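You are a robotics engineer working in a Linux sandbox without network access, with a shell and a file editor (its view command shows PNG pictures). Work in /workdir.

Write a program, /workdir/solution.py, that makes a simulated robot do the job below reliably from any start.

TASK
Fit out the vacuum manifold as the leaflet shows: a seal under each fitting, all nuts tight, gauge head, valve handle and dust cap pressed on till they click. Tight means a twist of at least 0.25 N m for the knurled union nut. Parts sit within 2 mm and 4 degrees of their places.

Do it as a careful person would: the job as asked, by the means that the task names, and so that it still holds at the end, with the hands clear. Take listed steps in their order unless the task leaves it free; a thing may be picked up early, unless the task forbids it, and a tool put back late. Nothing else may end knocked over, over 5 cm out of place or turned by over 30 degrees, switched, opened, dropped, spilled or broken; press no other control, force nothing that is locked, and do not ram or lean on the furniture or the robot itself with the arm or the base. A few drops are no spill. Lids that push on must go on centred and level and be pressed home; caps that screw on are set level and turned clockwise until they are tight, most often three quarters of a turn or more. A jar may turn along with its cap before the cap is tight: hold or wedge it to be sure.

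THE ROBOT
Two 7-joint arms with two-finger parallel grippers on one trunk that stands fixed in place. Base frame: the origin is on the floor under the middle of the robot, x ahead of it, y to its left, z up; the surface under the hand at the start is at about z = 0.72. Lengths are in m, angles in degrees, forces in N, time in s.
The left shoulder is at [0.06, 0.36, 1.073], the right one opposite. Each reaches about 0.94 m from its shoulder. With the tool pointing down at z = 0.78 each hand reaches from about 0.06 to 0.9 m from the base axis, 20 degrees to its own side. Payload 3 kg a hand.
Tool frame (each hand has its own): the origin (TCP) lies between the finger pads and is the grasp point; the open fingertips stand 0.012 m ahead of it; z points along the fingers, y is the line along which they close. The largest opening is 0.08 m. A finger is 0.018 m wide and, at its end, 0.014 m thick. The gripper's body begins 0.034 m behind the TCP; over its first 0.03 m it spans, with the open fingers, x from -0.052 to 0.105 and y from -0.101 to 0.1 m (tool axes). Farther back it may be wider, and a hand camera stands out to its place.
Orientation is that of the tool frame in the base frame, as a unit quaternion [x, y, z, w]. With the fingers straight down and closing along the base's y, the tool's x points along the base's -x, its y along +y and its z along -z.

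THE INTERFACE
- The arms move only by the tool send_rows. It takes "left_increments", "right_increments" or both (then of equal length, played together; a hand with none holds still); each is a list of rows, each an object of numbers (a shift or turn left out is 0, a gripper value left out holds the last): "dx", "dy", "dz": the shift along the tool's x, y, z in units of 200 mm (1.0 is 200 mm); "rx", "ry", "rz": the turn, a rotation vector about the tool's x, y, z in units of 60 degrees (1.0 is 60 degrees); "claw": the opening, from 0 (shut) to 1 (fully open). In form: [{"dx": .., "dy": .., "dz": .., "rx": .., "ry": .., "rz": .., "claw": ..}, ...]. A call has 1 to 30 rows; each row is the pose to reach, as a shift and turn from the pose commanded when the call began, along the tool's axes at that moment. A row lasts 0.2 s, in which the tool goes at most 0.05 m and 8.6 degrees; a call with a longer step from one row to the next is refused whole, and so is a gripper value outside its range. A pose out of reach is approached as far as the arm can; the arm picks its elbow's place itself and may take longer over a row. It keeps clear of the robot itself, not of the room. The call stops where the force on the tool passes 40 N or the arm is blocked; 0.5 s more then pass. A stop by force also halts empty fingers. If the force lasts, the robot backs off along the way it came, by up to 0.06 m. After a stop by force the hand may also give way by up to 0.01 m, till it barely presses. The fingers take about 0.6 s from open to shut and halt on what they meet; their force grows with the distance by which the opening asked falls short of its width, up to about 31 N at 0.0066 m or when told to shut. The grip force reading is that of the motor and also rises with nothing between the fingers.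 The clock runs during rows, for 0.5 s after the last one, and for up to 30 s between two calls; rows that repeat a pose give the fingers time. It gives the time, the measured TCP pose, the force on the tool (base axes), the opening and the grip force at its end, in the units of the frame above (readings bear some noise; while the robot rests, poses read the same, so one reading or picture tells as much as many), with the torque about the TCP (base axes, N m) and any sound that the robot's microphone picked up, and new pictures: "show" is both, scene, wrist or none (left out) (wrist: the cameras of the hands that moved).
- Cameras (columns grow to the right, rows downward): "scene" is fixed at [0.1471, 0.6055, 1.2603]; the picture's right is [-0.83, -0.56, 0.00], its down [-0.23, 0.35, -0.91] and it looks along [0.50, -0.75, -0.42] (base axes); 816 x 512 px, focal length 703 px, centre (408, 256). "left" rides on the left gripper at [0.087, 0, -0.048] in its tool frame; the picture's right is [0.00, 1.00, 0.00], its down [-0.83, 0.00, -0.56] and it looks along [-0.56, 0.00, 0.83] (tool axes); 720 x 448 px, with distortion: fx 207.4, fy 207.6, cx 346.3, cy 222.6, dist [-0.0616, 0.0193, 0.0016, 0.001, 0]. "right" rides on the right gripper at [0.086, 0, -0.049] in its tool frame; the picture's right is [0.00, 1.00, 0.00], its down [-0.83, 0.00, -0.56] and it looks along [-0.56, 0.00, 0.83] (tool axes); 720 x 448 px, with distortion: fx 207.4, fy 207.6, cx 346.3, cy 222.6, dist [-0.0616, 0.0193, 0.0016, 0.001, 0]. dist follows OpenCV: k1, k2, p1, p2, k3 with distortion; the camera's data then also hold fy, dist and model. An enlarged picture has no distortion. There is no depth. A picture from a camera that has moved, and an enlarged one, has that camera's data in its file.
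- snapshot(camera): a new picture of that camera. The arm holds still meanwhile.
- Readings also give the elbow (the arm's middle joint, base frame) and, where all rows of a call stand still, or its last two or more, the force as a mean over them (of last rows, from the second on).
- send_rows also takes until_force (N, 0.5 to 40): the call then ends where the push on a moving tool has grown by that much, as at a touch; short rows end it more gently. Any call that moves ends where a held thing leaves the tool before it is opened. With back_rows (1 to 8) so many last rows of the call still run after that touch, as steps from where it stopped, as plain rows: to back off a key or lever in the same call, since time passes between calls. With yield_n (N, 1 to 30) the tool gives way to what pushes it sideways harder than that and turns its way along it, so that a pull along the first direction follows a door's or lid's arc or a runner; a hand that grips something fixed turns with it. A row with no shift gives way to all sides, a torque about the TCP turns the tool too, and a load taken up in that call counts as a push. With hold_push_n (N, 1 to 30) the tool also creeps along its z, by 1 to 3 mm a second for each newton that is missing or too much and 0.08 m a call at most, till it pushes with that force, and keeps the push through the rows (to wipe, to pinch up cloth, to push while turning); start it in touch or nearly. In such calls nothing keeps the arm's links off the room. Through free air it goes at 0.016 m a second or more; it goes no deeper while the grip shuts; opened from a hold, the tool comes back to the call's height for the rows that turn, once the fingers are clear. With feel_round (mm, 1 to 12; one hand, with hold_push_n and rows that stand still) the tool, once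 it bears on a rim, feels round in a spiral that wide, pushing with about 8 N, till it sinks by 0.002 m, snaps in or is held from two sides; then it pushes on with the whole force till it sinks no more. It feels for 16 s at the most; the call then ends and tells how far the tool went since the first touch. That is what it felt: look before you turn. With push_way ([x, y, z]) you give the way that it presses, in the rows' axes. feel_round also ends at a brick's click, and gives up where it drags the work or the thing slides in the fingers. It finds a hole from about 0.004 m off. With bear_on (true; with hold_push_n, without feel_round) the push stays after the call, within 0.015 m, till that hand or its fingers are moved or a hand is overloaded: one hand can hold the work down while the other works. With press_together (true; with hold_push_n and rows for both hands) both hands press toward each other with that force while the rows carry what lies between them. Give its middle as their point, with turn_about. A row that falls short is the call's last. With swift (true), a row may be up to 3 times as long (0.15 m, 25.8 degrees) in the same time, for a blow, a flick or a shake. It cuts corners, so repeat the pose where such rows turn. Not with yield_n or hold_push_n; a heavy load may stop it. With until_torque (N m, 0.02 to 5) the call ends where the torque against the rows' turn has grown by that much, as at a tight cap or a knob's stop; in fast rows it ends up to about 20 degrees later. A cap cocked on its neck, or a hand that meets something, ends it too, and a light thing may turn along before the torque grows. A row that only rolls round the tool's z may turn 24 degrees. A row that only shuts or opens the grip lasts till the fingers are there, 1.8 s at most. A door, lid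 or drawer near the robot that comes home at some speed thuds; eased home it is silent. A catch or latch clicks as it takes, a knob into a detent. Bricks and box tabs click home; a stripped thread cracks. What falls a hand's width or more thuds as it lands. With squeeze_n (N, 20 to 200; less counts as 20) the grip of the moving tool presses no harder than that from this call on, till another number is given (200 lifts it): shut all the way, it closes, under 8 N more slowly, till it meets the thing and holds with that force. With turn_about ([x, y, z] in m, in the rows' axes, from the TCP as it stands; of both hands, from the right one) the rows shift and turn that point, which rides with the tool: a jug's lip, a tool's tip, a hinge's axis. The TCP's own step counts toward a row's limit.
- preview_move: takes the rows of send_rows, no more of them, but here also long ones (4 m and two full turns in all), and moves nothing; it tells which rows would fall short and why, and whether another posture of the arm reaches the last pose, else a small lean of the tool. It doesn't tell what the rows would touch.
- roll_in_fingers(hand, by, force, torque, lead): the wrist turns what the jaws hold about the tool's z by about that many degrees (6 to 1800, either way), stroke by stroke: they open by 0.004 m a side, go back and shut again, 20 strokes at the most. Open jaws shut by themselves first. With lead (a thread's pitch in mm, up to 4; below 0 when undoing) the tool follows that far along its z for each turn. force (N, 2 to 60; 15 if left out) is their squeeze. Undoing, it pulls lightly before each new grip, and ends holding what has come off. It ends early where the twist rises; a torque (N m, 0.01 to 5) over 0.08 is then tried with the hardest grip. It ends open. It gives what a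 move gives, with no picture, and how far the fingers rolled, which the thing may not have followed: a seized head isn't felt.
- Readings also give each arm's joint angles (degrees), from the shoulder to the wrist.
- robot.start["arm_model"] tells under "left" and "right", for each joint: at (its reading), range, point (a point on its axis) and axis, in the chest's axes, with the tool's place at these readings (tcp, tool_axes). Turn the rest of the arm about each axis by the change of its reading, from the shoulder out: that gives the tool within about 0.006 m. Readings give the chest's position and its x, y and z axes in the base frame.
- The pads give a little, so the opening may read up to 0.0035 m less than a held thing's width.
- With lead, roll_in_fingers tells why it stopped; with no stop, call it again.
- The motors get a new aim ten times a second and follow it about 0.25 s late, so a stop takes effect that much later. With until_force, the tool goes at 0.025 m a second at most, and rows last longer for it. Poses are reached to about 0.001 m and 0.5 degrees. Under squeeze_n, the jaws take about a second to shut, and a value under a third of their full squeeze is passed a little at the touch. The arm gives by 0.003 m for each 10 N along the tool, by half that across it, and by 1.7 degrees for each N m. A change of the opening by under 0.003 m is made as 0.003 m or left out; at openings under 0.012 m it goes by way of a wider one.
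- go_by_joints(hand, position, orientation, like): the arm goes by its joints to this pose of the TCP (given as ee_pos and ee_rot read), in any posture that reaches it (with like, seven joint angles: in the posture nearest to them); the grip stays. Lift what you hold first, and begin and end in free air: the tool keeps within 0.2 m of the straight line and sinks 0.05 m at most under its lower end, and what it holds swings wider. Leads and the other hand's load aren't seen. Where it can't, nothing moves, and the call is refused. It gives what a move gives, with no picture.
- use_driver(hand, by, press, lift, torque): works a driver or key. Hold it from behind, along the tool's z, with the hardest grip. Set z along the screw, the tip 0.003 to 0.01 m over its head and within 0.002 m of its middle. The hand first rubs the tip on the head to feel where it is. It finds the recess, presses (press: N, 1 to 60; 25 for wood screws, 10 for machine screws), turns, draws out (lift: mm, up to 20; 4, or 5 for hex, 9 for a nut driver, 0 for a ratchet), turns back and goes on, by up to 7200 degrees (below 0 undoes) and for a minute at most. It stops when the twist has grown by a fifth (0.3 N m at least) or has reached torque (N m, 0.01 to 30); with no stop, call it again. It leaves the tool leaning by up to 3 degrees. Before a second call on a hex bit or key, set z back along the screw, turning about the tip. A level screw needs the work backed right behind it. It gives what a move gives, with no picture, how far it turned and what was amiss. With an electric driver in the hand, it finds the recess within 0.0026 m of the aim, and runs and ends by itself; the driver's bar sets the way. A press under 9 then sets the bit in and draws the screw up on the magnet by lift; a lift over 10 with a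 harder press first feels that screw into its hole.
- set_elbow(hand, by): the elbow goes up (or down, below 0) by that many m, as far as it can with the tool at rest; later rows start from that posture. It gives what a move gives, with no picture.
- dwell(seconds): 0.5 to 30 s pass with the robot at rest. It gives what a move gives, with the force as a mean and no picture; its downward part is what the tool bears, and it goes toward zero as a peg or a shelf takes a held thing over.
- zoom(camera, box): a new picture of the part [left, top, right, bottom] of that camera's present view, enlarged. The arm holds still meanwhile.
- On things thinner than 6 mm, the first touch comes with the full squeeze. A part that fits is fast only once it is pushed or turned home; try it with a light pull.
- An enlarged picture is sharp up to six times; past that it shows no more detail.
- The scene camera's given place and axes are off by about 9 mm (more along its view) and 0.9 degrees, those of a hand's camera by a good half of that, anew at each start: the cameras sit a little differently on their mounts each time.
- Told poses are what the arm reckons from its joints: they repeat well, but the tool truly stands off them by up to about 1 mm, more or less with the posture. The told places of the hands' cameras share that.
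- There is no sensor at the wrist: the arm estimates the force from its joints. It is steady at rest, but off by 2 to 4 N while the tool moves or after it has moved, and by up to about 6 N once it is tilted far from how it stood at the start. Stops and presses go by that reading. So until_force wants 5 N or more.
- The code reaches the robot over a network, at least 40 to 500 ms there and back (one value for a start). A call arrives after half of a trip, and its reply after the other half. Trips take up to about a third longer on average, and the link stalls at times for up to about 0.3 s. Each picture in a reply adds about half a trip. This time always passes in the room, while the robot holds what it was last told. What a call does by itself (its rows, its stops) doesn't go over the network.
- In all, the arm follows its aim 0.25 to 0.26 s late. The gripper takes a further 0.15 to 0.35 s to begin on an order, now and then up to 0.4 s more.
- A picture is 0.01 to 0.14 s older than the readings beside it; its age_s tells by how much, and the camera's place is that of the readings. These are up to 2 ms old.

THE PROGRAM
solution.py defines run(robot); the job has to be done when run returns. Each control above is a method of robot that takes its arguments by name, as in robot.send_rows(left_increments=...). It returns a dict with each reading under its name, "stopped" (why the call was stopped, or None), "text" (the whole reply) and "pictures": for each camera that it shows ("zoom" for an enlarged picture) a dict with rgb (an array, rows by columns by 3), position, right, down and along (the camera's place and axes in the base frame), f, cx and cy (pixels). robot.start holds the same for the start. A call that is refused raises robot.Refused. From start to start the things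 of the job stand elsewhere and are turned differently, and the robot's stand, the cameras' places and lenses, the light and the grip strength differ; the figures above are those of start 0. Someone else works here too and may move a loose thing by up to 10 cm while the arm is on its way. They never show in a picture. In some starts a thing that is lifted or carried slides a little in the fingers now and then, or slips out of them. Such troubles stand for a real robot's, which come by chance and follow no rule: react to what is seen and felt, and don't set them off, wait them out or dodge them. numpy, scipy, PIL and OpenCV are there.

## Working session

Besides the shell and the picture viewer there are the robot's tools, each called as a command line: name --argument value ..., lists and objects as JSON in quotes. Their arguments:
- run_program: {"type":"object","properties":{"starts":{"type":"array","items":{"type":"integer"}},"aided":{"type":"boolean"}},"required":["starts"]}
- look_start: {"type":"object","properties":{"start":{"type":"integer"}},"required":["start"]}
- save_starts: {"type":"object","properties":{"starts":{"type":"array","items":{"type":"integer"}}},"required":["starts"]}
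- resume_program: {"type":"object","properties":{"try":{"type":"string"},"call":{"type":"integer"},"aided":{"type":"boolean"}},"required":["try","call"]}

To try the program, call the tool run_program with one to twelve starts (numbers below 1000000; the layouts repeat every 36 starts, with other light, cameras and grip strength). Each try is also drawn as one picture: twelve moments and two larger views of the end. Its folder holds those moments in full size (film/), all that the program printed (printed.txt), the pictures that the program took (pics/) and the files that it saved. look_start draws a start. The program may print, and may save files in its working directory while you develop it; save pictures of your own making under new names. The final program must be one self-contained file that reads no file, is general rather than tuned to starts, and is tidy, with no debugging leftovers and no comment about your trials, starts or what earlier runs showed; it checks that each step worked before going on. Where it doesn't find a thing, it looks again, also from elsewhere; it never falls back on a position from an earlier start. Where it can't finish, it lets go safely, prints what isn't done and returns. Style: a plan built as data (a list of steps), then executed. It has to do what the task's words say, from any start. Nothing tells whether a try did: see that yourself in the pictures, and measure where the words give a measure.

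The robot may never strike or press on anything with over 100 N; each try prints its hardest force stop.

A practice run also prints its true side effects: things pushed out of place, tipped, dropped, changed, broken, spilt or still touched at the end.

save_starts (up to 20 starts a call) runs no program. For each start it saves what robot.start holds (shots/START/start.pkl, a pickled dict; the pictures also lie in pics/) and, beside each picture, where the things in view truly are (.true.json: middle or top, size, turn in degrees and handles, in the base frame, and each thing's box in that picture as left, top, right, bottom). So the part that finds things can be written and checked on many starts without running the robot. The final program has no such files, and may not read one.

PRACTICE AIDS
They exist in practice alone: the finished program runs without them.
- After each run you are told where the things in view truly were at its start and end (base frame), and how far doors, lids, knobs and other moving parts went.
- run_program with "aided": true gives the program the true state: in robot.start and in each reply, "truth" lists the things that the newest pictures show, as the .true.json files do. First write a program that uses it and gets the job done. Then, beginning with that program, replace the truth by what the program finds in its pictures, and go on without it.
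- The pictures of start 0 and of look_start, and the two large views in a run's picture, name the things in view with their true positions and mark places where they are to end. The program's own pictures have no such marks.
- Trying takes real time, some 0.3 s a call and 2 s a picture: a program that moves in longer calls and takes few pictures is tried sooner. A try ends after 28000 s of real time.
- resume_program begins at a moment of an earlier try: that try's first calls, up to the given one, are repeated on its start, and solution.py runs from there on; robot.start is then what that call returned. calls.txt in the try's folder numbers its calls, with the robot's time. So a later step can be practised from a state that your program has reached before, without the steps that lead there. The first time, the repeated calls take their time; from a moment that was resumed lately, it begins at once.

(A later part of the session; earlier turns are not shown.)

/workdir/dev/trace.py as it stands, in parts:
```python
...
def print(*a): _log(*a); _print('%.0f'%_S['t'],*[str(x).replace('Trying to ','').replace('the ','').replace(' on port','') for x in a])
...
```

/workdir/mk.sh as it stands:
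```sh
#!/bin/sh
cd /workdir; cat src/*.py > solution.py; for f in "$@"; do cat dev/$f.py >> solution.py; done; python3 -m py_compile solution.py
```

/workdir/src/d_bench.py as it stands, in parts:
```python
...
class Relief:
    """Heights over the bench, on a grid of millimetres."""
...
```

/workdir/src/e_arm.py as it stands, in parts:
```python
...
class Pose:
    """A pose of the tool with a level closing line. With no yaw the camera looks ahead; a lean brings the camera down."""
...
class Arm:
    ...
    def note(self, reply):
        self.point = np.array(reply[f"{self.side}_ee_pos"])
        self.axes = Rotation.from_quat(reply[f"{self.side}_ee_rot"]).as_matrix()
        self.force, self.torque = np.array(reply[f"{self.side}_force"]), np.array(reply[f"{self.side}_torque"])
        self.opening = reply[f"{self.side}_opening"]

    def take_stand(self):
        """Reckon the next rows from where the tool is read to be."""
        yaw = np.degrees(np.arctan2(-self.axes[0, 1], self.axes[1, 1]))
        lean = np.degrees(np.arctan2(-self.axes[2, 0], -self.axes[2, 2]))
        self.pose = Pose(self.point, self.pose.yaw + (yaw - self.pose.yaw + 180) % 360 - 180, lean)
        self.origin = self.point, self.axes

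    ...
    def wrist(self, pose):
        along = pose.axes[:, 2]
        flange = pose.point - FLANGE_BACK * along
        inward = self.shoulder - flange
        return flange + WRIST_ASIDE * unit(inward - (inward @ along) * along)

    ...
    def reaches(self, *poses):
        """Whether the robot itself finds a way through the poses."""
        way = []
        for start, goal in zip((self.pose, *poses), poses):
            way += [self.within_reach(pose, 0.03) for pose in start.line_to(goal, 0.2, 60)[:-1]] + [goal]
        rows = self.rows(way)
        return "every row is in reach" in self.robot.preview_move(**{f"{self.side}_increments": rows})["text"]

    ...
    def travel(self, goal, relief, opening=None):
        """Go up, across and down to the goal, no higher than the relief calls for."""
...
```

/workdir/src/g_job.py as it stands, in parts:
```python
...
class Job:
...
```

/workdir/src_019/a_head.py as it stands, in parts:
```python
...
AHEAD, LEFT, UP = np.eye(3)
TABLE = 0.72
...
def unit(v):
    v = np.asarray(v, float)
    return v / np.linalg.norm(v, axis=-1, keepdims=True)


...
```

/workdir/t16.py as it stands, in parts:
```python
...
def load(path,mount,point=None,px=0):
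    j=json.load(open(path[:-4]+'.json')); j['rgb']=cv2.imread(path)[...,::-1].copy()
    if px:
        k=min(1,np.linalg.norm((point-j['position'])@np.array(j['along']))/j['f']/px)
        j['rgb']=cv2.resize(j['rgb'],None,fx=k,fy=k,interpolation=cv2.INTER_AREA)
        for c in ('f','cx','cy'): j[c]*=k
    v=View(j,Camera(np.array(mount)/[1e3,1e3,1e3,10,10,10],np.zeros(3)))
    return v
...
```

```bash
cd /workdir && cat src/d_bench.py; cat dev/topple.py dev/trace.py; cat lg.sh
```

```text
# ---------------------------------------------------------------- the bench

PITCH = 78 * MM
PORT_TOP = TABLE + 76 * MM
PLATE = 6 * MM
SPOT = 48 * MM
STRANGE = 75 * MM  # how high a thing is taken to be that is none of the job's


@dataclass(eq=False)
class Part:
    kind: Kind
    fit: Fit = None      # where it is; None while it is lost or in a hand
    fast: bool = False   # screwed tight or clicked home
    turned: float = 0.0  # degrees, since it was set on
    detours: int = 0     # how often it was put down on the table


class Relief:
    """Heights over the bench, on a grid of millimetres."""

    ORIGIN = np.array([0.15, -0.95])
    SIZE = (1050, 1550)

    def __init__(self, heights=None, fits=()):
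        self.heights = np.full(self.SIZE, TABLE, np.float32) if heights is None else heights.astype(np.float32)
        for fit in fits:
            points = fit.shape.surface(fit.base, fit.axis)
            np.maximum.at(self.heights, self.cells(points), points[:, 2].astype(np.float32))

    @classmethod
    def grid(cls, every=1):
        xs, ys = (cls.ORIGIN[k] + np.arange(0, cls.SIZE[k], every) * MM for k in (0, 1))
        return np.stack(np.broadcast_arrays(xs[:, None], ys, TABLE), axis=-1).astype(np.float32)

    def cells(self, points):
        return tuple(np.clip((points[..., k] - self.ORIGIN[k]) / MM + 0.5, 0, self.SIZE[k] - 1).astype(int) for k in (0, 1))

    def at(self, points):
        return self.heights[self.cells(points)]

    def gap(self, points):
        """The least height of the points over the relief."""
        return float(np.min(points[:, 2] - self.at(points)))

    def widened(self, margin):
        size = 2 * round(margin / MM) + 1
        return Relief(cv2.dilate(self.heights, cv2.getStructuringElement(cv2.MORPH_ELLIPSE, (size, size))))

    def screen(self, points, eye):
        ray = unit(eye - points)
        steps = points[:, None] + ray[:, None] * np.linspace(4 * MM, 0.15, 60)[:, None]
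        return np.any((self.at(steps) > steps[..., 2] + 2 * MM) & (steps[..., 2] < eye[2]), axis=1)


class Bench:
    """What stands where: the manifold, the leaflets, other people's things, and the parts of the job."""

    def __init__(self, ports, views):
        self.ports = ports
        self.along = unit(ports[0] - ports[-1])
        self.front = np.cross(UP, self.along)
        self.stacks = [[Part(PORT, Fit(PORT.shape, port, UP), True)] for port in ports]
        self.parts = [Part(kind) for kind in STOCK]
        self.fixed = self.manifold()
        self.mistaken = []  # fits that a closer look did not bear out
        self.note_leaflets(views)
        self.note_lines(views)

    def manifold(self):
        offset = Relief.grid() - self.ports.mean(axis=0).astype(np.float32)
        along, front = np.abs(offset @ self.along) / MM, offset @ self.front / MM

        def tube(radius, length):
            return (33 + np.sqrt(np.maximum(radius ** 2 - front ** 2, 0))) * (np.abs(front) <= radius) * (along <= length)

        plate = PLATE / MM * (along <= 161) * (front <= 52) * (front >= -39)
        bolts = 11 * (np.abs(along - 150) <= 6) * ((np.abs(front - 42) <= 6) | (np.abs(front + 29) <= 6))
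        saddles = 33 * (np.abs(along - 78) <= 10) * (np.abs(front) <= 28)
        return TABLE + np.max([plate, bolts, saddles, tube(20, 155), tube(24, 156) * (along >= 147)], axis=0) * MM

    def relief(self, without=(), strange=STRANGE, more=()):
        """The bench with the parts on it. Strange things are taken to be so high."""
        parts = [stack[0] for stack in self.stacks] + self.parts
        fits = [part.fit for part in parts if part.fit and part not in without]
        return Relief(np.maximum(self.fixed, TABLE + self.strange * strange), [*fits, *more])

    def on_plate(self, fit):
        """A fit on the table, raised and tipped as it would rest if it lies on the manifold's base plate."""
        floor = Relief(np.minimum(self.fixed, TABLE + PLATE))
        if floor.gap(fit.shape.surface(fit.base, fit.axis)) > -MM:
            return fit
        tipped = [fit.turned(spin(turn) @ fit.axis) for turn in lattice((AHEAD, 15, 3), (LEFT, 15, 3))]
        rests = [replace(one, base=one.base - floor.gap(one.shape.surface(one.base, one.axis)) * UP) for one in tipped]
        return min(rests, key=lambda rest: rest.centre[2] + 0.02 * MM * angle_between(rest.axis, fit.axis))

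    def missing(self):
        return [part for part in self.parts if not part.fit]

    def loose(self):
        return [part for part in self.parts if part.fit and not any(part in stack for stack in self.stacks)]

    def fitted(self, kind, port):
        return next((part for part in self.stacks[port] if part.kind is kind), None)

    def seat(self, kind, port, fast=False):
        return Fit(kind.shape, self.ports[port] + (kind.seat - fast * kind.sinks) * MM * UP, UP)

    def pile(self, port):
        """A port with all that is on it, as one shape."""
        shape = PORT.shape
        for part in self.stacks[port][1:]:
            shape = shape.under(part.kind.shape, part.fit.base[2] - PORT_TOP)
        return Fit(shape, self.ports[port], UP)

    def note_leaflets(self, views):
        """A big white patch is a leaflet: a board that leans back from its near edge."""
        def white(view):
            return closed((view.logs(1.0) - view.camera.table).min(axis=2) > 0.3, 7, 7)

        grid = Relief.grid(3)
        mask = opened((vote(views, grid, white) > 0.6) & ((grid - self.ports[0]) @ self.front < -0.05), 3, 3)
        count, labels, stats, _ = cv2.connectedComponentsWithStats(cv2.dilate(mask, np.ones((5, 5), np.uint8)))
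        for label in range(1, count):
            if stats[label, cv2.CC_STAT_AREA] * (3 * MM) ** 2 > 0.005:
                self.add_board(grid[(labels == label) & (mask > 0)].astype(float))

    def add_board(self, patch):
        hull = patch[ConvexHull(patch[:, :2]).vertices]
        runs = np.roll(hull, -1, axis=0) - hull
        backs = np.cross(UP, unit(runs))
        k = np.argmax(np.linalg.norm(runs, axis=1) * (backs @ self.front < -0.94))
        foot = patch[(patch - hull[k]) @ backs[k] < 0.02]
        reach = (foot - hull[k]) @ unit(runs[k])
        offset = Relief.grid() - hull[k].astype(np.float32)
        along, back = offset @ unit(runs[k]), offset @ backs[k] + 3 * MM
        inside = (along > reach.min() - 4 * MM) & (along < reach.max() + 4 * MM) & (back > 0) & (back < 0.2)
        self.fixed = np.maximum(self.fixed, TABLE + inside * np.minimum(2.1 * back + 3 * MM, 0.27))

    def note_lines(self, views):
        """Find the yellow lines between workplaces. Till more is known, all that is well beyond one is strange."""
        def yellow(view):
            red, _, blue = (view.logs(1.0) - view.camera.table).transpose(2, 0, 1)
            return red - blue > 0.25

        grid = Relief.grid(2)
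        self.paint = opened(closed(vote(views, grid, yellow) > 0.3, 31, 1), 101, 1)
        lines, side = grid[0, self.paint.any(axis=0), 1], Relief.grid()[..., 1]
        self.strange = ((side > lines.min(initial=np.inf, where=lines > self.ports[0][1]) + 0.06)
                        | (side < lines.max(initial=-np.inf, where=lines < self.ports[-1][1]) - 0.06))

    def note_strangers(self, views):
        """Mark what has crisp edges, is no painted line, and is none of the known things or their shadows; and what is unseen."""
        def crisp(view):
            edges = closed(np.linalg.norm(view.grain, axis=2) > 0.7, 13, 13)
            _, labels, stats, _ = cv2.connectedComponentsWithStats(1 - edges, connectivity=4)
            return (labels == 0) | (stats[labels, cv2.CC_STAT_AREA] * view.pixel(view.on_level(view.size / 2, TABLE)) ** 2 < 0.008)

        grid, relief = Relief.grid(2), self.relief(strange=0).widened(14 * MM)
        odd = vote(views, grid, crisp)
        mask = (odd > 0.6) & (relief.heights[::2, ::2] < TABLE + MM) & (cv2.dilate(self.paint, np.ones((7, 7), np.uint8)) == 0)
        for view in views:
            mask[mask] = ~(view.shows(grid[mask]) & relief.screen(grid[mask], view.eye))
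        _, labels, stats, _ = cv2.connectedComponentsWithStats(opened(mask, 6, 6))
        mask = (labels > 0) & (stats[labels, cv2.CC_STAT_AREA] * (2 * MM) ** 2 > (25 * MM) ** 2)
        self.strange, unseen = (cells.repeat(2, axis=0).repeat(2, axis=1) for cells in (mask, odd < 0))
        self.fixed = np.maximum(self.fixed, TABLE + unseen * STRANGE)


def opened(mask, *size):
    return cv2.morphologyEx(mask.astype(np.uint8), cv2.MORPH_OPEN, np.ones(size, np.uint8))


def closed(mask, *size):
    return cv2.morphologyEx(mask.astype(np.uint8), cv2.MORPH_CLOSE, np.ones(size, np.uint8))


def vote(views, points, marks):
    """For each point, the share of the views of it that mark its pixel; below zero where none shows it."""
    marked, seen = np.zeros((2, *points.shape[:-1]))
    for view in views:
        shown = view.shows(points)
        marked += cv2.remap(marks(view).astype(np.uint8), view.project(points).astype(np.float32), None, cv2.INTER_NEAREST) * shown
        seen += shown
    return np.where(seen > 0, marked / np.maximum(seen, 1), -1)


def busy_spots(views, z, takes):
    """The middles of the squares on a level in which there are edges, each with the views that show it from nearest."""
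    spots = {}
    for view in views:
        points = view.on_level(view.edges, z + 8 * MM)
        squares, which = np.unique(np.floor(points[:, :2] / SPOT).astype(int), axis=0, return_inverse=True)
        for square, count in zip(squares, np.bincount(which.ravel(), view.weights * (view.weights > 0.5))):
            middle = np.append((square + 0.5) * SPOT, z)
            if count * view.pixel(middle) > 12 * MM and view.shows(middle):
                whole = view.shows(middle, SPOT / view.pixel(middle))
                spots.setdefault(tuple(square), []).append((apart(view.eye, middle) - whole, middle, view))
    return [(middle, view) for shown in spots.values() for _, middle, view in sorted(shown, key=lambda s: s[0])[:takes]]


def scan(spots, shape, axes, keep, taken=None):
    """The best distinct free places for a shape that rests on the spots' level with one of the axes: pairs of fit and view."""
    found = []
    for (middle, view), axis in itertools.product(spots, axes):
        step = max(2.6 * view.pixel(middle), 2 * MM)
        shifts = lattice((AHEAD, SPOT / 2 + MM, step), (LEFT, SPOT / 2 + MM, step))
        if taken:
            shifts = shifts[taken.at(middle + shifts) < middle[2] + 8 * MM]
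        base = middle + UP * (shape.lift(axis) + shape.lowest) - shape.middle * axis * [1, 1, 0]
        blur = round(step / view.pixel(middle) / 1.3 * 2) / 2
        if len(shifts):
            found.append((best(view.sweep(Fit(variant, base, axis), shifts, blur) for variant in shape.variants(3)), view))
    chosen = []
    for fit, view in sorted(found, key=lambda pair: -pair[0].score * pair[0].share):
        twin = any(apart(fit.centre, other.centre) < 6 * MM and fit.axis @ other.axis > 0.95 for other, _ in chosen)
        if len(chosen) < keep and not twin:
            chosen.append((fit, view))
    return chosen


def find_ports(views):
    """The tops of the four ports, from the gauge's end, which is on the left of one who reads the labels."""
    fits = [settle([view], fit, level(3 * MM)) for fit, view in scan(busy_spots(views, PORT_TOP, 1), PORT.shape, [UP], 20)]
    rows = []
    for first, last in itertools.permutations(fits, 2):
        if first.base[1] > last.base[1] and abs(apart(first.base, last.base) - 3 * PITCH) < 0.015:
            row = np.linspace(first.base, last.base, 4)
            scores = [max((fit.score for fit in fits if apart(fit.base, port) < 8 * MM), default=0) for port in row]
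            rows.append((sum(scores), row))
    score, row = max(rows, key=lambda pair: pair[0], default=(0, None))
    return row if score > 0.9 else None


def calibrate(views, ports):
    """Find how the views' camera sits on its hand from where it shows the ports. Gives the ports' true places too."""
    def row(x):
        heading = np.degrees(np.arctan2(*(ports[0] - ports[-1])[1::-1])) + x[8]
        return ports.mean(axis=0) + [*x[6:8], 0] + np.outer([1.5, 0.5, -0.5, -1.5], PITCH * bearing(heading))

    def errors(x):
        misses = [x[:6] / [6 * MM, 6 * MM, 6 * MM, 0.5, 0.5, 0.5] / 2]
        for view, port, pixel, size in sightings:
            view.remount(x[:6])
            misses.append((view.project(row(x)[port]) - pixel) * size / (0.2 * MM))
        return np.concatenate(misses)

    x = np.append(views[0].camera.mount, np.zeros(3))
    for reach, depth in ((22 * MM, 12 * MM), (4 * MM, 2 * MM)):
        sightings = []
        for view, (port, top) in itertools.product(views, enumerate(row(x))):
            view.remount(x[:6])
            if view.shows(top, 12 * MM / view.pixel(top)):
                fit = locate(view, Fit(PORT.shape, top, UP), facing(view, top, reach, depth))
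                if fit.score > 0.3:
                    sightings.append((view, port, view.project(fit.base), view.pixel(top)))
        if len({view for view, *_ in sightings}) < 3:
            raise Trouble("too few pictures show the ports")
        x = least_squares(errors, x, loss="soft_l1", x_scale=[MM, MM, MM, 1, 1, 1, MM, MM, 1]).x
    if np.median(np.abs(errors(x))) > 3:
        raise Trouble("the pictures of the ports do not agree")
    views[0].camera.mount = x[:6]
    return row(x)


def identify(bench, views, upright=False, plainly=False, among_strangers=False):
    """Give each of the missing parts the best free place at which the pictures show a thing of its kind."""
    if not bench.missing():
        return
    screens, known = [bench.relief(strange=0).screen], bench.relief(strange=0 if among_strangers else STRANGE).widened(3 * MM)
    known.heights[known.heights < TABLE + PLATE + MM] = TABLE

    def unexplained(view):
        rays = [view.on_level(view.edges, TABLE + height * MM) for height in range(0, 140, 6)]
        return view.only(~np.any([known.at(ray) > ray[:, 2] + MM for ray in rays], axis=0))

    whole = {unexplained(view): view for view in views}
    spots, sightings = busy_spots(whole, TABLE, 2), []
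    for kind in dict.fromkeys(part.kind for part in bench.missing()):
        for fit, bare in scan(spots, kind.shape, [UP] if upright else kind.resting_axes(), 10 + 2 * STOCK.count(kind), known):
            view, turns = whole[bare], [] if abs(fit.axis[2]) > 0.9 else [8 * UP]
            fit = locate(view, bench.on_plate(fit), level(4 * MM), turns, screens)
            if fit.score > 0.2 and fit.share > 0.3:
                fit = settle([other for other in views if other.shows(fit.centre)], fit, level(2 * MM), turns, screens, (2.0, 1.5, 1.5))
                doubts = sum(fit.shape.sections is wrong.shape.sections and apart(fit.centre, wrong.centre) < 5 * MM
                             and fit.axis @ wrong.axis > 0.9 for wrong in bench.mistaken) + 0.6 * (fit.axis[2] < -0.9)
                sightings.append((fit.score * kind.likeness(view.tint(fit, screens)) * 0.7 ** doubts, kind, fit))
    for score, kind, fit in sorted(sightings, key=lambda s: -s[0]):
        waiting = [part for part in bench.missing() if part.kind is kind]
        free = all(apart(fit.centre, other.fit.centre) > 0.7 * (fit.shape.radius + other.fit.shape.radius) for other in bench.loose())
        if waiting and free and score > (0.15 + kind.sure if plainly else 0.22):
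            waiting[0].fit = fit
            if among_strangers:
                bench.strange &= Relief(fits=[fit]).widened(20 * MM).heights < TABLE + MM


# ======== DEV: drop parts on purpose and stand them up again
def _topple(job,kind,port):
    b=job.bench; part=next((p for p in b.loose() if p.kind is kind),None)
    rng=np.random.default_rng(int(1e4*b.ports[0][0])+port)
    if not part or not job.glance(part): return
    w=job.plan_carry(part,[lambda a,h:Choice(0,a,Pose(np.array([0.55,-0.1,0.9])),0)])
    if not w: return
    take=w[0]; arm=take.arm; p0=part.fit.base; job.pick(part,take)
    goal=b.ports[port%4]+0.14*b.front; spot=p0+(goal-p0)*rng.uniform(0,1); spot[2]=TABLE
    if b.relief().widened(0.03).at(spot)>TABLE+MM: spot=job.free_spot(spot)
    lean=rng.choice([-35,-25,20,30]) if kind not in (NUT,SEAL,HANDLE) else 0
    job.approach(arm,Pose(spot+0.1*UP,rng.uniform(-60,60),lean)); spot[:2]=arm.point[:2]
    arm.release(0.07); job.suspect=spot; arm.robot.dwell(seconds=1)
def _stand(job,kind,port):
    b=job.bench; _S['n',port]=_S.get(('n',port),0)+1
    if _S['n',port]>7 or _S.get(('nf',port),0)>1: print('GIVE UP',kind.name); _S['ok',port]=True; return
    if job.suspect is not None or any(p.kind is kind for p in b.missing()): job.search()
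    if any(p.kind is kind for p in b.missing()): _S['nf',port]=_S.get(('nf',port),0)+1; raise Trouble('not found '+kind.name)
    for part in b.loose():
        if part.kind is kind:
            if not job.glance(part): raise Trouble('gone')
            if part.fit.axis[2]<0.9:
                if not job.move(part): job.make_room(part)
                return
    print('stands',kind.name,[(round(o['tilt'])) for o in _S['truth'] if _SHORT.get(o['name']) is kind])
    _S['ok',port]=True
class _T(Step):
    def done(s,job): return s.tried if s.action is _topple else _S.get(('ok',s.port),False)
def plan():
    steps=[Step('survey',Job.survey)]
    for k,kind in enumerate((SENSOR,VALVE,BARB,STUB,HEAD,CAP,HANDLE)):
        steps+=[_T('drop '+kind.name,_topple,kind,k),_T('stand '+kind.name,_stand,kind,k)]
    return steps


# ======== DEV TRACE
import time as _time, traceback as _tb
np.set_printoptions(precision=1, suppress=True, linewidth=200)
_SHORT={'centring seal':SEAL,'sensor tube':SENSOR,'brass vent valve':VALVE,'copper hose barb':BARB,'blue blanking stub':STUB,'knurled union nut':NUT,'green gauge head':HEAD,'black valve handle':HANDLE,'red dust cap':CAP}
_S=dict(t=0,truth=[],fits=[],pic=0,call=0)
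_print=print; _F=open('trace.txt','w')
def _log(*a): _print('%6.1f'%_S['t'],*a,file=_F,flush=True)
def print(*a): _log(*a); _print('%.0f'%_S['t'],*[str(x).replace('Trying to ','').replace('the ','').replace(' on port','') for x in a])
class _Robot:
    def __init__(s,r): s.r=r; s.start=r.start; s.Refused=r.Refused
    def __getattr__(s,n):
        def f(**k):
            r=getattr(s.r,n)(**k); _S['call']+=1
            if 'time' in r and r['time']: _S['t']=r['time']
            if n=='zoom':
                _S['pic']+=1; t=r.get('truth') or []
                _S['truth']=t.get('things',t) if isinstance(t,dict) else t
            if n=='preview_move' and 'every row is in reach' not in r['text']: _log('  preview:',r['text'][:200].replace('\n',' '))
            _S['r']=r
            return r
        return f
def _true(kind,c):
    o=[o for o in _S['truth'] if _SHORT.get(o['name']) is kind]
    if not o: return ''
    o=min(o,key=lambda o:np.linalg.norm(np.array(o['centre'])-c))
    return 'err %s tilt %s'%((c-o['centre'])/MM,o['tilt'])
_locate=locate
def locate(*a,**k):
    f=_locate(*a,**k); _S['fits'].append(f); _S['fits']=_S['fits'][-20:]; return f
def _wrap(cls,name,after=None,before=None):
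    g=getattr(cls,name)
    def f(*a,**k):
        if before: before(*a,**k)
        r=None
        try:
            r=g(*a,**k); return r
        finally:
            if after:
                try: after(r,*a,**k)
                except Exception: _tb.print_exc()
    setattr(cls,name,f)
def _send(r,arm,poses,opening=None,**o):
    if not poses: return
    R=_S['r']; e=(arm.point-poses[-1].point)/MM
    if R.get('stopped') or R.get('heard') or 'until_torque' in o or (len(poses)==1 and (opening is not None or 0<arm.opening<0.047 and not arm.load and arm.opening>0.042 and arm.point[2]>0.8)) or np.linalg.norm(e)>3:
        _log('    send',arm.side[0],'n%d'%len(poses),'z %.1f'%(arm.point[2]/MM),'yaw %.0f'%arm.pose.yaw,'e',e,'f',arm.force,'tz %.2f'%arm.torque[2],'w %.1f'%(arm.opening/MM),list(o),(R.get('stopped') or '')[:75],'HEARD '+str(R['heard']) if R.get('heard') else '')
_wrap(Arm,'send',_send)
def _d(c): return '%s y%.0f l%.0f c%.1f'%(c.arm.side[0],c.pose.yaw,c.pose.lean,c.cost)
_wrap(Job,'plan_carry',lambda r,j,p,e:_log(' carry',p.kind.name,p.fit.base/MM,'ax',p.fit.axis,(_d(r[0])+' > '+('ASIDE ' if r[1].rest else '')+_d(r[1])+' held %s'%(r[0].held.centre/MM)) if r else 'NONE','call',_S['call']))
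_wrap(Job,'inspect',lambda r,j,a,p:_log('  inspect #%d'%_S['pic'],['%.2f'%f.score for f in _S['fits'][-2-(p.kind.lying==90):]],p.fit and (p.fit.base/MM,round(angle_between(p.fit.axis,UP))),_true(p.kind,(p.fit or _S['fits'][-1]).centre)))
def _ml(r,j,a):
    f=r or _S['fits'][-1]; _log('  load #%d %.2f sh %.2f'%(_S['pic'],f.score,f.share),'moved',(a.held.centre-_S['h0'].centre)/MM,'turn %.1f'%(upright_lean(a.held)-upright_lean(_S['h0'])),_true(a.load.kind,f.centre))
_wrap(Job,'measure_load',_ml,lambda j,a:_S.update(h0=a.held))
_wrap(Job,'line_up',lambda r,j,a,g,ro,pile,*x:_log('  pile #%d %.2f sh %.2f'%(_S['pic'],_S['fits'][-1].score,_S['fits'][-1].share),(_S['fits'][-1].base-pile.base)/MM,r and 'seat z %.1f'%(r.pose.point[2]/MM)))
def _cf(r,j,a,port):
    f=_S['fits'][-1]; _log('  confirm #%d %.2f sh %.2f'%(_S['pic'],f.score,f.share),(f.centre-_S['c0'].fit0.centre)/MM,'tilt %.1f'%angle_between(f.axis,UP),_true(_S['c0'].kind,f.centre))
def _cf0(j,a,port): p=j.bench.stacks[port][-1]; p.fit0=p.fit; _S['c0']=p
_wrap(Job,'confirm',_cf,_cf0)
_wrap(Job,'survey',lambda r,j:_log(' survey',j.bench and (j.bench.ports[[0,3]]/MM).ravel(),[a.camera.mount*[1e3,1e3,1e3,10,10,10] for a in j.arms],'missing',j.bench and [p.kind.name for p in j.bench.missing()],'cpu %.0f'%_time.process_time()))
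_wrap(Job,'search',lambda r,j:_log(' searched; missing',[p.kind.name for p in j.bench.missing()],'pic',_S['pic']))
import pickle as _pk
_wrap(Job,'survey',lambda r,j:_pk.dump(dict(P=j.bench.ports,fixed=j.bench.fixed,strange=j.bench.strange,parts=[(p.kind.name,p.fit.base,p.fit.axis,p.fit.score) for p in j.bench.loose()]),open('bench.pkl','wb')))
def _rc0(j,v): _S['before']=[(p,p.fit) for p in j.bench.loose()]; _S['fits']=[]
_wrap(Job,'recheck',lambda r,j,v:_log('  recheck #%d'%_S['pic'],['%.2f/%.1f'%(f.score,f.share) for f in _S['fits'] if f.score<0.4],[(p.kind.name,f.base/MM,_true(p.kind,f.centre)) for p,f in _S['before'] if not p.fit]),_rc0)
_identify=identify
def identify(b,v,**k):
    miss=b.missing(); _identify(b,v,**k)
    if 0<len(miss)<15: _log('  recognised',list(k),[(p.kind.name,p.fit.base/MM,p.fit.axis,'%.2f'%p.fit.score,_true(p.kind,p.fit.centre)) for p in miss if p.fit])
_wrap(Wrench,'strain',lambda r,w:_log('  strain %.2f'%r))
_wrap(Job,'tighten',lambda r,j,k,port:_log('  turned',j.bench.fitted(k,port) and j.bench.fitted(k,port).turned))
_wrap(Step,'do',None,lambda s,j:_log('STEP',s.text,'call',_S['call']))
_run=run
def run(robot):
    _run(_Robot(robot)); _log('END cpu %.0f'%_time.process_time())
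#!/bin/sh
cut -c1-210 "$1"/trace.txt | sed "s/stopped in row \([0-9]*\) ([a-z]* hand): the force on the tool changed by as much.*/TOUCH \1/; s/stopped in row \([0-9]*\) ([a-z]* hand): the torque grew.*/TORQUE \1/; s/\['until_[a-z]*'\]//; s/\[\]//; s/  */ /g; s/\[ /[/g; s/array//g"
```

```bash
cd /workdir && ls runs | tail -8; ./lg.sh runs/021_start26 | grep -v preview: | grep -n -m3 "falls short" ; ./lg.sh runs/021_start26 | grep -v preview: | grep -B14 -A10 -m1 "falls short"; echo ======; ./lg.sh runs/021_start28 | grep -v preview: | grep -B14 -A8 -m1 "falls short"; echo =====; ./lg.sh runs/021_start19 | grep -v preview: | grep -B8 -A6 "forearm" | head -60
```

```text
020_start19
020_start26
020_start27
020_start8
021_start19
021_start26
021_start27
021_start28
118: 595.4 Trying to stand gauge head: the left arm falls short.
120: 596.5 Trying to stand gauge head: the left arm falls short.
122: 598.5 Trying to stand gauge head: the left arm falls short.
 537.3 carry gauge head [697.2 -486. 720. ] ax [0. 0. 1.] r y0 l0 c0.0 > r y0 l0 c0.0 held [0. 0. 6.6] call 237
 540.7 inspect #69 ['0.64', '0.14', '0.71'] (([698.3, -485.6, 720. ]), 0) err [1.3 0.4 0.4] tilt 0
 547.4 send r n1 z 748.7 yaw 0 e [-0.1 -0.7 -0.3] f [0.9 -0.3 0. ] tz 0.19 w 37.1 
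 555.1 send r n1 z 819.7 yaw -51 e [0.7 -0.6 -0.3] f [-0.1 0.1 0.3] tz 0.12 w 70.1 
 556.8 STEP stand gauge head call 248
 559.6 recheck #70 ['0.35/1.0', '0.35/0.6', '0.38/1.0', '0.35/1.0'] 
 559.6 recognised ['plainly'] [('gauge head', ([596.4, -59.9, 739. ]), ([0., 1., 0.]), '0.65', 'err [-0.3 0.5 0. ] tilt 90')]
 559.6 searched; missing pic 70
 565.8 recheck #71 ['0.38/1.0'] 
 568.0 recheck #72 ['0.39/1.0'] 
 579.9 carry gauge head [596.4 -59.9 739. ] ax [0. 1. 0.] l y-91 l36 c2.0 > ASIDE l y0 l-54 c3.7 held [-9.4 -0. 15.8] call 256
 585.7 inspect #73 ['0.56', '0.43', '0.56'] (([597.1, -59.8, 739. ]), 90) err [0.2 0.6 0. ] tilt 90
 590.1 send l n1 z 746.1 yaw -91 e [0.1 0.4 -0.2] f [-1.6 0.1 1.7] tz 0.19 w 36.8 
 595.4 send l n20 z 839.2 yaw 0 e [59.7 13.3 54.9] f [0.9 0.7 -1.4] tz -0.06 w 36.8 
 595.4 Trying to stand gauge head: the left arm falls short.
 596.5 send l n8 z 838.9 yaw -30 e [55.7 1.9 54.2] f [0.9 0.7 -1.6] tz -0.04 w 36.8 
 596.5 Trying to stand gauge head: the left arm falls short.
 598.5 send l n8 z 861.2 yaw -30 e [60.6 26.8 76.5] f [0.4 0.8 -1.8] tz -0.01 w 36.8 
 598.5 Trying to stand gauge head: the left arm falls short.
 599.6 send l n13 z 862.0 yaw -90 e [-72.5 -83.4 77.3] f [0.6 0.7 -1.1] tz 0.02 w 36.8 
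 599.6 Trying to stand gauge head: the left arm falls short.
 601.6 send l n15 z 876.2 yaw -110 e [70.2 31.3 91.5] f [-0.6 -0.2 0. ] tz -0.02 w 36.8 
 601.6 Trying to stand gauge head: the left arm falls short.
 603.6 send l n10 z 900.1 yaw -20 e [-42.1 -93.3 115.4] f [-0.3 0.4 -0.6] tz 0.03 w 36.8 
 603.6 Trying to stand gauge head: the left arm falls short.
======
 974.9 inspect #117 ['0.67', '0.37', '0.76'] (([442.7, 41.1, 730.3]), 90) err [0.2 1.5 0.3] tilt 89
 979.6 send r n1 z 736.2 yaw 50 e [-0.4 0.6 -0.1] f [-0.2 0. -0.7] tz 0.08 w 19.1 
 988.0 send r n16 z 734.1 yaw 70 e [-0.1 0.9 3.8] f [1. 1.6 1.1] tz -0.02 w 19.1 TOUCH 16
 989.5 send r n1 z 734.1 yaw 70 e [0. 0. 0.] f [0.8 1.9 0.8] tz -0.02 w 30.1 
 990.4 STEP stand dust cap call 437
 994.9 recheck #118 ['0.40/1.0', '0.34/1.0'] 
 997.1 recheck #119 ['0.36/1.0'] 
 997.1 carry dust cap [433.4 44.4 730.3] ax [-0.3 -0.9 -0. ] NONE call 478
1017.9 send r n20 z 1047.6 yaw 0 e [-2. -0.3 -2.4] f [0. 1. -1.1] tz 0.04 w 80.0 
1021.9 recheck #120 ['0.29/1.0', '0.40/1.0', '0.39/1.0'] 
1028.9 carry seal [425.6 101.5 720. ] ax [0. 0. 1.] r y50 l0 c0.1 > ASIDE r y60 l0 c1.6 held [0. 0. 9.] call 483
1035.1 inspect #121 ['0.70', '0.72'] (([424.6, 101.7, 720. ]), 0) err [0.6 1.7 0. ] tilt 0
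1041.5 send r n1 z 735.3 yaw 50 e [-0.3 -0.3 0.3] f [-0.1 -0.8 -1.8] tz 0.29 w 28.3 
1044.9 send r n6 z 831.7 yaw 60 e [-18.5 -12. 71.7] f [-0.1 1. -0.5] tz -0.03 w 28.3 
1044.9 Trying to stand dust cap: the right arm falls short.
1047.4 send r n8 z 863.9 yaw 30 e [-17.5 -12.9 103.6] f [-0.4 -1.1 -2. ] tz -0.04 w 28.3 
1047.4 Trying to stand dust cap: the right arm falls short.
1048.5 send r n8 z 867.6 yaw 70 e [-15.8 -12.8 107.3] f [-0.7 -1. -1.6] tz 0.01 w 28.3 
1048.5 Trying to stand dust cap: the right arm falls short.
1049.6 send r n9 z 873.2 yaw 30 e [-14.5 -12.6 112.9] f [-1.1 -0.2 -1.8] tz 0.06 w 28.3 
1049.6 Trying to stand dust cap: the right arm falls short.
1051.3 send r n11 z 891.6 yaw 10 e [-11.5 -12.4 131.3] f [0.7 0.3 -1.2] tz -0.11 w 28.3 
1051.3 Trying to stand dust cap: the right arm falls short.
=====
1032.2 inspect #141 ['0.52', '0.35', '0.79'] (([610.2, -142.5, 728.2]), 88) err [-0.6 -0.7 -1.5] tilt 88
1038.9 send r n1 z 733.0 yaw -27 e [0.8 0.1 -0.3] f [-0.4 2.5 1.8] tz -0.04 w 19.4 
1048.4 send r n16 z 733.2 yaw -0 e [-0.2 0.5 4. ] f [-0.9 3. 1.3] tz 0.13 w 19.4 TOUCH 16
1049.7 send r n1 z 733.1 yaw -0 e [-0.3 0.4 -0.1] f [-1.4 2.5 0.8] tz 0.08 w 30.2 
1050.5 STEP stand dust cap call 437
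1054.1 recheck #142 []
1055.9 recheck #143 []
1055.9 carry dust cap [465. -435. 730.3] ax [-1. -0. 0.] r y0 l28 c1.1 > ASIDE r y0 l-52 c7.6 held [-0.9 -0. 9.5] call 443
1062.6 send r n9 z 775.4 yaw -0 e [1. -1.3 8. ] f [-1. 0.6 1. ] tz 0.07 w 30.7 stopped in row 9 (right hand): the arm was blocked (forearm on something ou 
1062.6 Trying to stand dust cap: the right arm was stopped on its way.
1063.7 STEP stand dust cap call 445
1065.8 recheck #144 []
1067.5 recheck #145 []
1067.5 carry dust cap [465. -435. 730.3] ax [-1. -0. 0.] r y0 l28 c1.1 > ASIDE r y0 l-52 c7.6 held [-0.9 -0. 9.5] call 450
1073.2 inspect #146 ['0.40', '0.27', '0.75'] (([465.1, -434.3, 728.1]), 88) err [0.1 -0.3 -1.6] tilt 88
```

```bash
cd /workdir && python3 - <<'E'
import pickle,glob
f=sorted(glob.glob('shots/*/start.pkl'))[0]
s=pickle.load(open(f,'rb'))
print(f)
import json
for k,v in s.items():
    if k not in('pictures','text'): print(k, json.dumps(v) if k=='arm_model' else v)
E
ls runs/021_start26; head -c 1500 runs/021_start26/calls.txt
```

```text
shots/0/start.pkl
stopped None
time 0.0
left_ee_pos [0.6653, 0.1546, 1.0432]
left_ee_rot [0.0, 1.0, 0.0, 0.0]
left_force [0.0, 0.0, 0.0]
left_torque [0.0, 0.0, 0.0]
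left_opening 0.0799
left_grasp_force 0.0
left_joint angles [12.9, 17.1, 6.5, 99.9, -2.1, 63.1, 20.1]
left_elbow [0.2251, 0.313, 1.351]
right_ee_pos [0.4595, -0.3341, 1.0138]
right_ee_rot [0.0, 1.0, 0.0, 0.001]
right_force [0.0, 0.0, 0.0]
right_torque [0.0, 0.0, 0.0]
right_opening 0.0799
right_grasp_force 0.1
right_joint angles [0.8, -21.4, 3.0, 150.3, 1.3, 51.1, 2.6]
right_elbow [0.0209, -0.3561, 1.397]
chest position [-0.0001, 0.0001, 1.0729]
chest axes [[1.0, 0.0, 0.0], [0.0, 1.0, 0.0], [0.0, 0.0, 1.0]]
arm_model {"left": {"at": [12.93, 17.14, 6.5, 99.94, -2.14, 63.05, 20.09], "range": [[-164.0, 164.0], [-99.0, 99.0], [-164.0, 164.0], [6.0, 174.0], [-164.0, 164.0], [-33.0, 179.0], [-209.0, 119.0]], "point": [[0.06, 0.36, 0.0], [0.06, 0.36, 0.0], [0.1508, 0.3392, 0.302], [0.225, 0.3125, 0.2778], [0.5826, 0.1849, 0.1772], [0.5826, 0.1849, 0.1772], [0.6652, 0.1546, 0.0702]], "axis": [[0.0, 0.0, -1.0], [0.2238, 0.9746, 0.0], [-0.2872, 0.0659, -0.9556], [0.3278, 0.9442, -0.0333], [-0.837, 0.3066, 0.4533], [0.3439, 0.939, 0.0], [0.0001, 0.0, 1.0]], "slides": [false, false, false, false, false, false, false], "tcp": [0.6652, 0.1546, -0.0298], "tool_axes": [[-1.0, 0.0004, 0.0001], [0.0004, 1.0, 0.0], [-0.0001, 0.0, -1.0]]}, "right": {"at": [0.76, -21.45, 2.95, 150.27, 1.35, 51.09, 2.62], "range": [[-164.0, 164.0], [-99.0, 99.0], [-164.0, 164.0], [6.0, 174.0], [-164.0, 164.0], [-33.0, 179.0], [-209.0, 119.0]], "point": [[0.06, -0.36, 0.0], [0.06, -0.36, 0.0], [-0.0555, -0.3615, 0.2941], [0.0211, -0.3563, 0.3242], [0.3715, -0.3381, 0.1477], [0.3715, -0.3381, 0.1477], [0.4595, -0.3341, 0.0408]], "axis": [[0.0, 0.0, 1.0], [-0.0132, 0.9999, 0.0], [-0.3656, -0.0048, 0.9308], [-0.0612, 0.998, -0.0188], [0.7781, 0.0358, -0.6271], [-0.0465, 0.9989, -0.0005], [0.0013, -0.0005, -1.0]], "slides":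 [false, false, false, false, false, false, false], "tcp": [0.4596, -0.3341, -0.0592], "tool_axes": [[-1.0, -0.0007, -0.0013], [-0.0007, 1.0, -0.0005], [0.0013, -0.0005, -1.0]]}}
bench.pkl
calls.txt
film
film.png
pics
printed.txt
solution.py
trace.txt
1 4.1 s send_rows
2 6.4 s send_rows
3 6.6 s zoom
4 9.3 s send_rows
5 9.6 s zoom
6 12.3 s send_rows
7 12.5 s zoom
8 15.8 s send_rows
9 16.0 s zoom
10 18.7 s send_rows
11 18.9 s zoom
12 21.6 s send_rows
13 21.9 s zoom
14 25.1 s send_rows
15 28.9 s send_rows
16 29.1 s zoom
17 31.8 s send_rows
18 32.0 s zoom
19 34.4 s send_rows
20 34.6 s zoom
21 39.5 s send_rows
22 39.7 s zoom
23 43.1 s send_rows
24 43.3 s zoom
25 46.8 s send_rows
26 47.0 s zoom
27 50.2 s send_rows
28 50.4 s zoom
29 57.1 s send_rows
30 61.7 s send_rows
31 61.9 s zoom
32 65.4 s send_rows
33 65.6 s zoom
34 69.0 s send_rows
35 69.2 s zoom
36 72.5 s send_rows
37 72.7 s zoom
38 90.9 s send_rows
39 91.1 s zoom
40 96.6 s send_rows
41 96.8 s preview_move
42 101.9 s send_rows
43 102.1 s zoom
44 103.3 s send_rows
45 106.0 s send_rows
46 107.2 s send_rows
47 108.1 s send_rows
48 109.8 s send_rows
49 112.1 s send_rows
50 113.8 s send_rows
51 115.5 s dwell
52 120.8 s send_rows
53 125.4 s send_rows
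54 125.6 s zoom
55 130.8 s send_rows
56 131.0 s zoom
57 134.4 s send_rows
58 134.6 s zoom
59 138.8 s send_rows
60 139.0 s zoom
61 150.1 s send_rows
62 150.3 s preview_move
63 155.8 s send_rows
64 156.0 s zoom
65 157.3 s send_rows
66 158.8 s send_rows
67 160.1 s send_rows
68 161.0 s send_rows
69 162.4 s send_rows
70 164.9 s send_rows
71 168.7 s send_rows
72 170.0 s send_rows
73 170.9 s send_rows
74 172.0 s send_rows
75 177.3 s send_rows
76 182.3 s send_rows
77 182.5 s zoom
78 184.5 s send_rows
79 184.7 s zoom
80 188.1 s preview_move
```

```bash
cd /workdir && grep -h "preview:" runs/021_start26/trace.txt runs/021_start28/trace.txt runs/021_start19/trace.txt runs/019*/trace.txt | cut -c1-260 | awk '{$1="";print}' | sed 's/[0-9.]\+/N/g' | sort | uniq -c | sort -rn | head -20; grep -h "forearm\|blocked" runs/0*/trace.txt | cut -c1-250 | head -20; cat runs/021_start19/printed.txt | head -40
```

```text
     79  preview: left hand would fall short: row N (row N: joint N at its end (N is at the shoulder); short by N m and N degrees; another posture of the arm reaches the last pose)
     36  preview: right hand would fall short: row N, N (row N: joint N, N at its end (N is at the shoulder); short by N m and N degrees; another posture of the arm reaches the last pose)
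      6  preview: right hand would fall short: row N, N, N (row N: joint N at its end (N is at the shoulder); short by N m and N degrees; another posture of the arm reaches the last pose)
      3  preview: right hand would fall short: row N (row N: joint N, N at its end (N is at the shoulder); short by N m and N degrees; another posture of the arm reaches the last pose)
      3  preview: left hand would fall short: row N (row N: joint N, N at its end (N is at the shoulder); short by N m and N degrees; another posture of the arm reaches the last pose)
      2  preview: right hand would fall short: row N, N, N, N, N, N, N, N (row N: the arm would meet the other arm; short by N m and N degrees; no clear posture reaches the last pose from here)
      1  preview: right hand would fall short: row N, N, N, N, N (row N: joint N at its end (N is at the shoulder); short by N m and N degrees; another posture of the arm reaches the last pose)
      1  preview: right hand would fall short: row N, N, N, N (row N: joint N at its end (N is at the shoulder); short by N m and N degrees; another posture of the arm reaches the last pose)
 986.5     send r n16 z 808.9 yaw 1 e [-1.  -2.5 33.8] f [0.7 1.1 0.7] tz 0.07 w 37.1 [] stopped in row 16 (right hand): the arm was blocked; the commanded pose is  
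1062.6     send r n9 z 775.4 yaw -0 e [ 1.  -1.3  8. ] f [-1.   0.6  1. ] tz 0.07 w 30.7 [] stopped in row 9 (right hand): the arm was blocked (forearm on something ou 
126 stand sensor tube: no hand gets at sensor tube.
231 stand sensor tube: not found sensor tube.
396 stand sensor tube: no hand gets at sensor tube.
502 stand sensor tube: not found sensor tube.
502 GIVE UP sensor tube
747 stands vent valve [0]
878 stands hose barb [0]
908 stands blanking stub [0]
923 drop gauge head: right arm was stopped on its way.
924 drop gauge head: gauge head slipped out of right hand.
986 stand gauge head: right arm was stopped on its way.
1001 stands gauge head [0]
1063 stand dust cap: right arm was stopped on its way.
1083 stand dust cap: dust cap slipped out of right hand.
1118 stands dust cap [0]
1160 stands valve handle [0]
1165 The manifold is fitted out.
```

View /workdir/runs/021_start19/film.png

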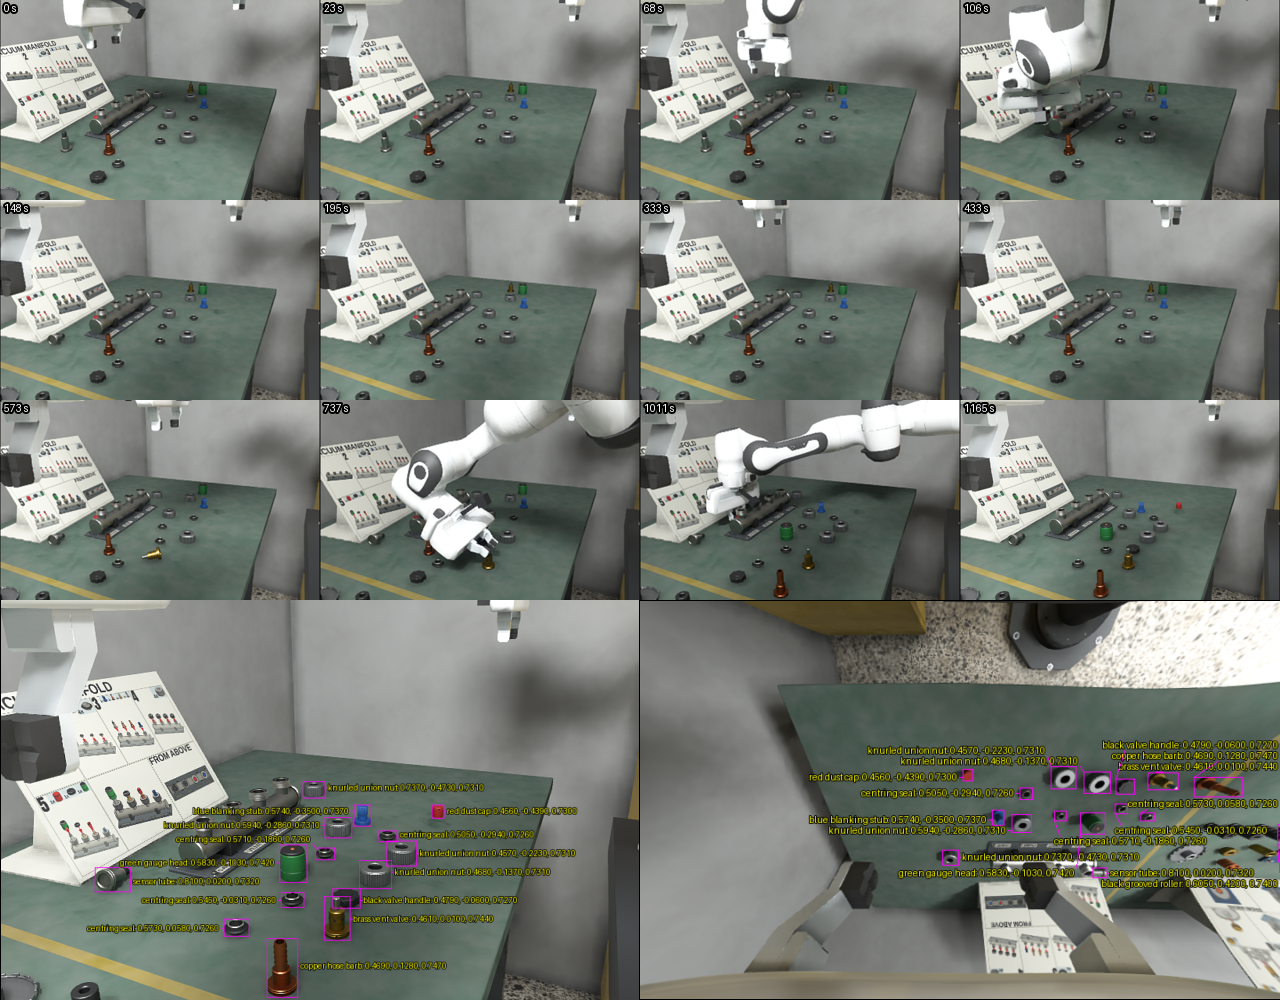

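```bash
cd /workdir && cat > dev/posture.py <<'E'


def run(robot):
    last={}
    class R:
        start=robot.start; Refused=robot.Refused
        def __getattr__(s,n):
            def f(**k):
                r=getattr(robot,n)(**k)
                if 'left_elbow' in r: last.update(r)
                last['txt']=r['text']
                return r
            return f
    rb=R(); job=Job(rb); flat=Relief(np.full(Relief.SIZE,TABLE+0.13))
    def show(arm,tag):
        e=np.array(last[arm.side+'_elbow'])-arm.shoulder; w=unit(arm.wrist(arm.pose)-arm.shoulder)
        up=unit(UP-w*w[2]); o=e-(e@w)*w
        print(tag,'err %.0f'%(1000*np.linalg.norm(arm.point-arm.goal)),'sw %.0f'%np.degrees(np.arctan2(o@np.cross(w,up),o@up)),'ez %.2f'%(e[2]+1.073),[round(q) for q in last[arm.side+'_joint angles']])
    def go(arm,x,y,yaw,lean,z=0.87):
        p=Pose(np.array([x,y,z]),yaw,lean); arm.goal=p.point
        ok=arm.reaches(p)
        try: arm.travel(p,flat)
        except Trouble as t: print(t,last['txt'][:200])
        show(arm,'%s %.2f %.2f y%d l%d pv%d'%(arm.side[0],x,y,yaw,lean,ok))
    def fix(arm):
        t=last['time']; r=rb.set_elbow(hand=arm.side,by=0.4); arm.note(r); arm.take_stand(); show(arm,'  set_elbow %.1fs'%(last['time']-t))
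    r,l=job.right,job.left
    l.travel(l.home,flat)
    for a in [(0.6,-0.1,0,0),(0.6,-0.1,-90,36),(0.46,-0.04,0,-54),(0.6,-0.1,0,0),(0.6,-0.1,90,28),(0.46,-0.04,70,-52),(0.43,0.1,50,0)]: go(r,*a)
    fix(r)
    for a in [(0.6,-0.1,180,36),(0.46,-0.3,0,40),(0.46,-0.43,0,0),(0.46,-0.43,0,28),(0.6,-0.1,0,0)]: go(r,*a)
    fix(r)
    for a in [(0.6,-0.1,-90,-44),(0.6,-0.1,0,0),(0.6,-0.1,90,-44),(0.6,-0.1,0,0),(0.6,-0.1,180,-44),(0.6,-0.1,0,0),(0.7,-0.1,200,0),(0.7,-0.1,-60,0),(0.7,-0.1,0,0)]: go(r,*a)
    fix(r)
    r.goal=r.home.point; r.travel(r.home,flat); show(r,'home'); fix(r)
    for a in [(0.6,-0.06,0,0),(0.6,-0.06,-91,36),(0.46,-0.04,0,-54),(0.46,-0.04,-30,-54)]: go(l,*a)
    fix(l)
    for a in [(0.46,-0.04,-30,-54),(0.46,-0.04,0,-54),(0.6,-0.06,0,0)]: go(l,*a)
    fix(l)
    l.goal=l.home.point; l.travel(l.home,flat); show(l,'home')
E
./mk.sh posture
```

```text
(no output)
```

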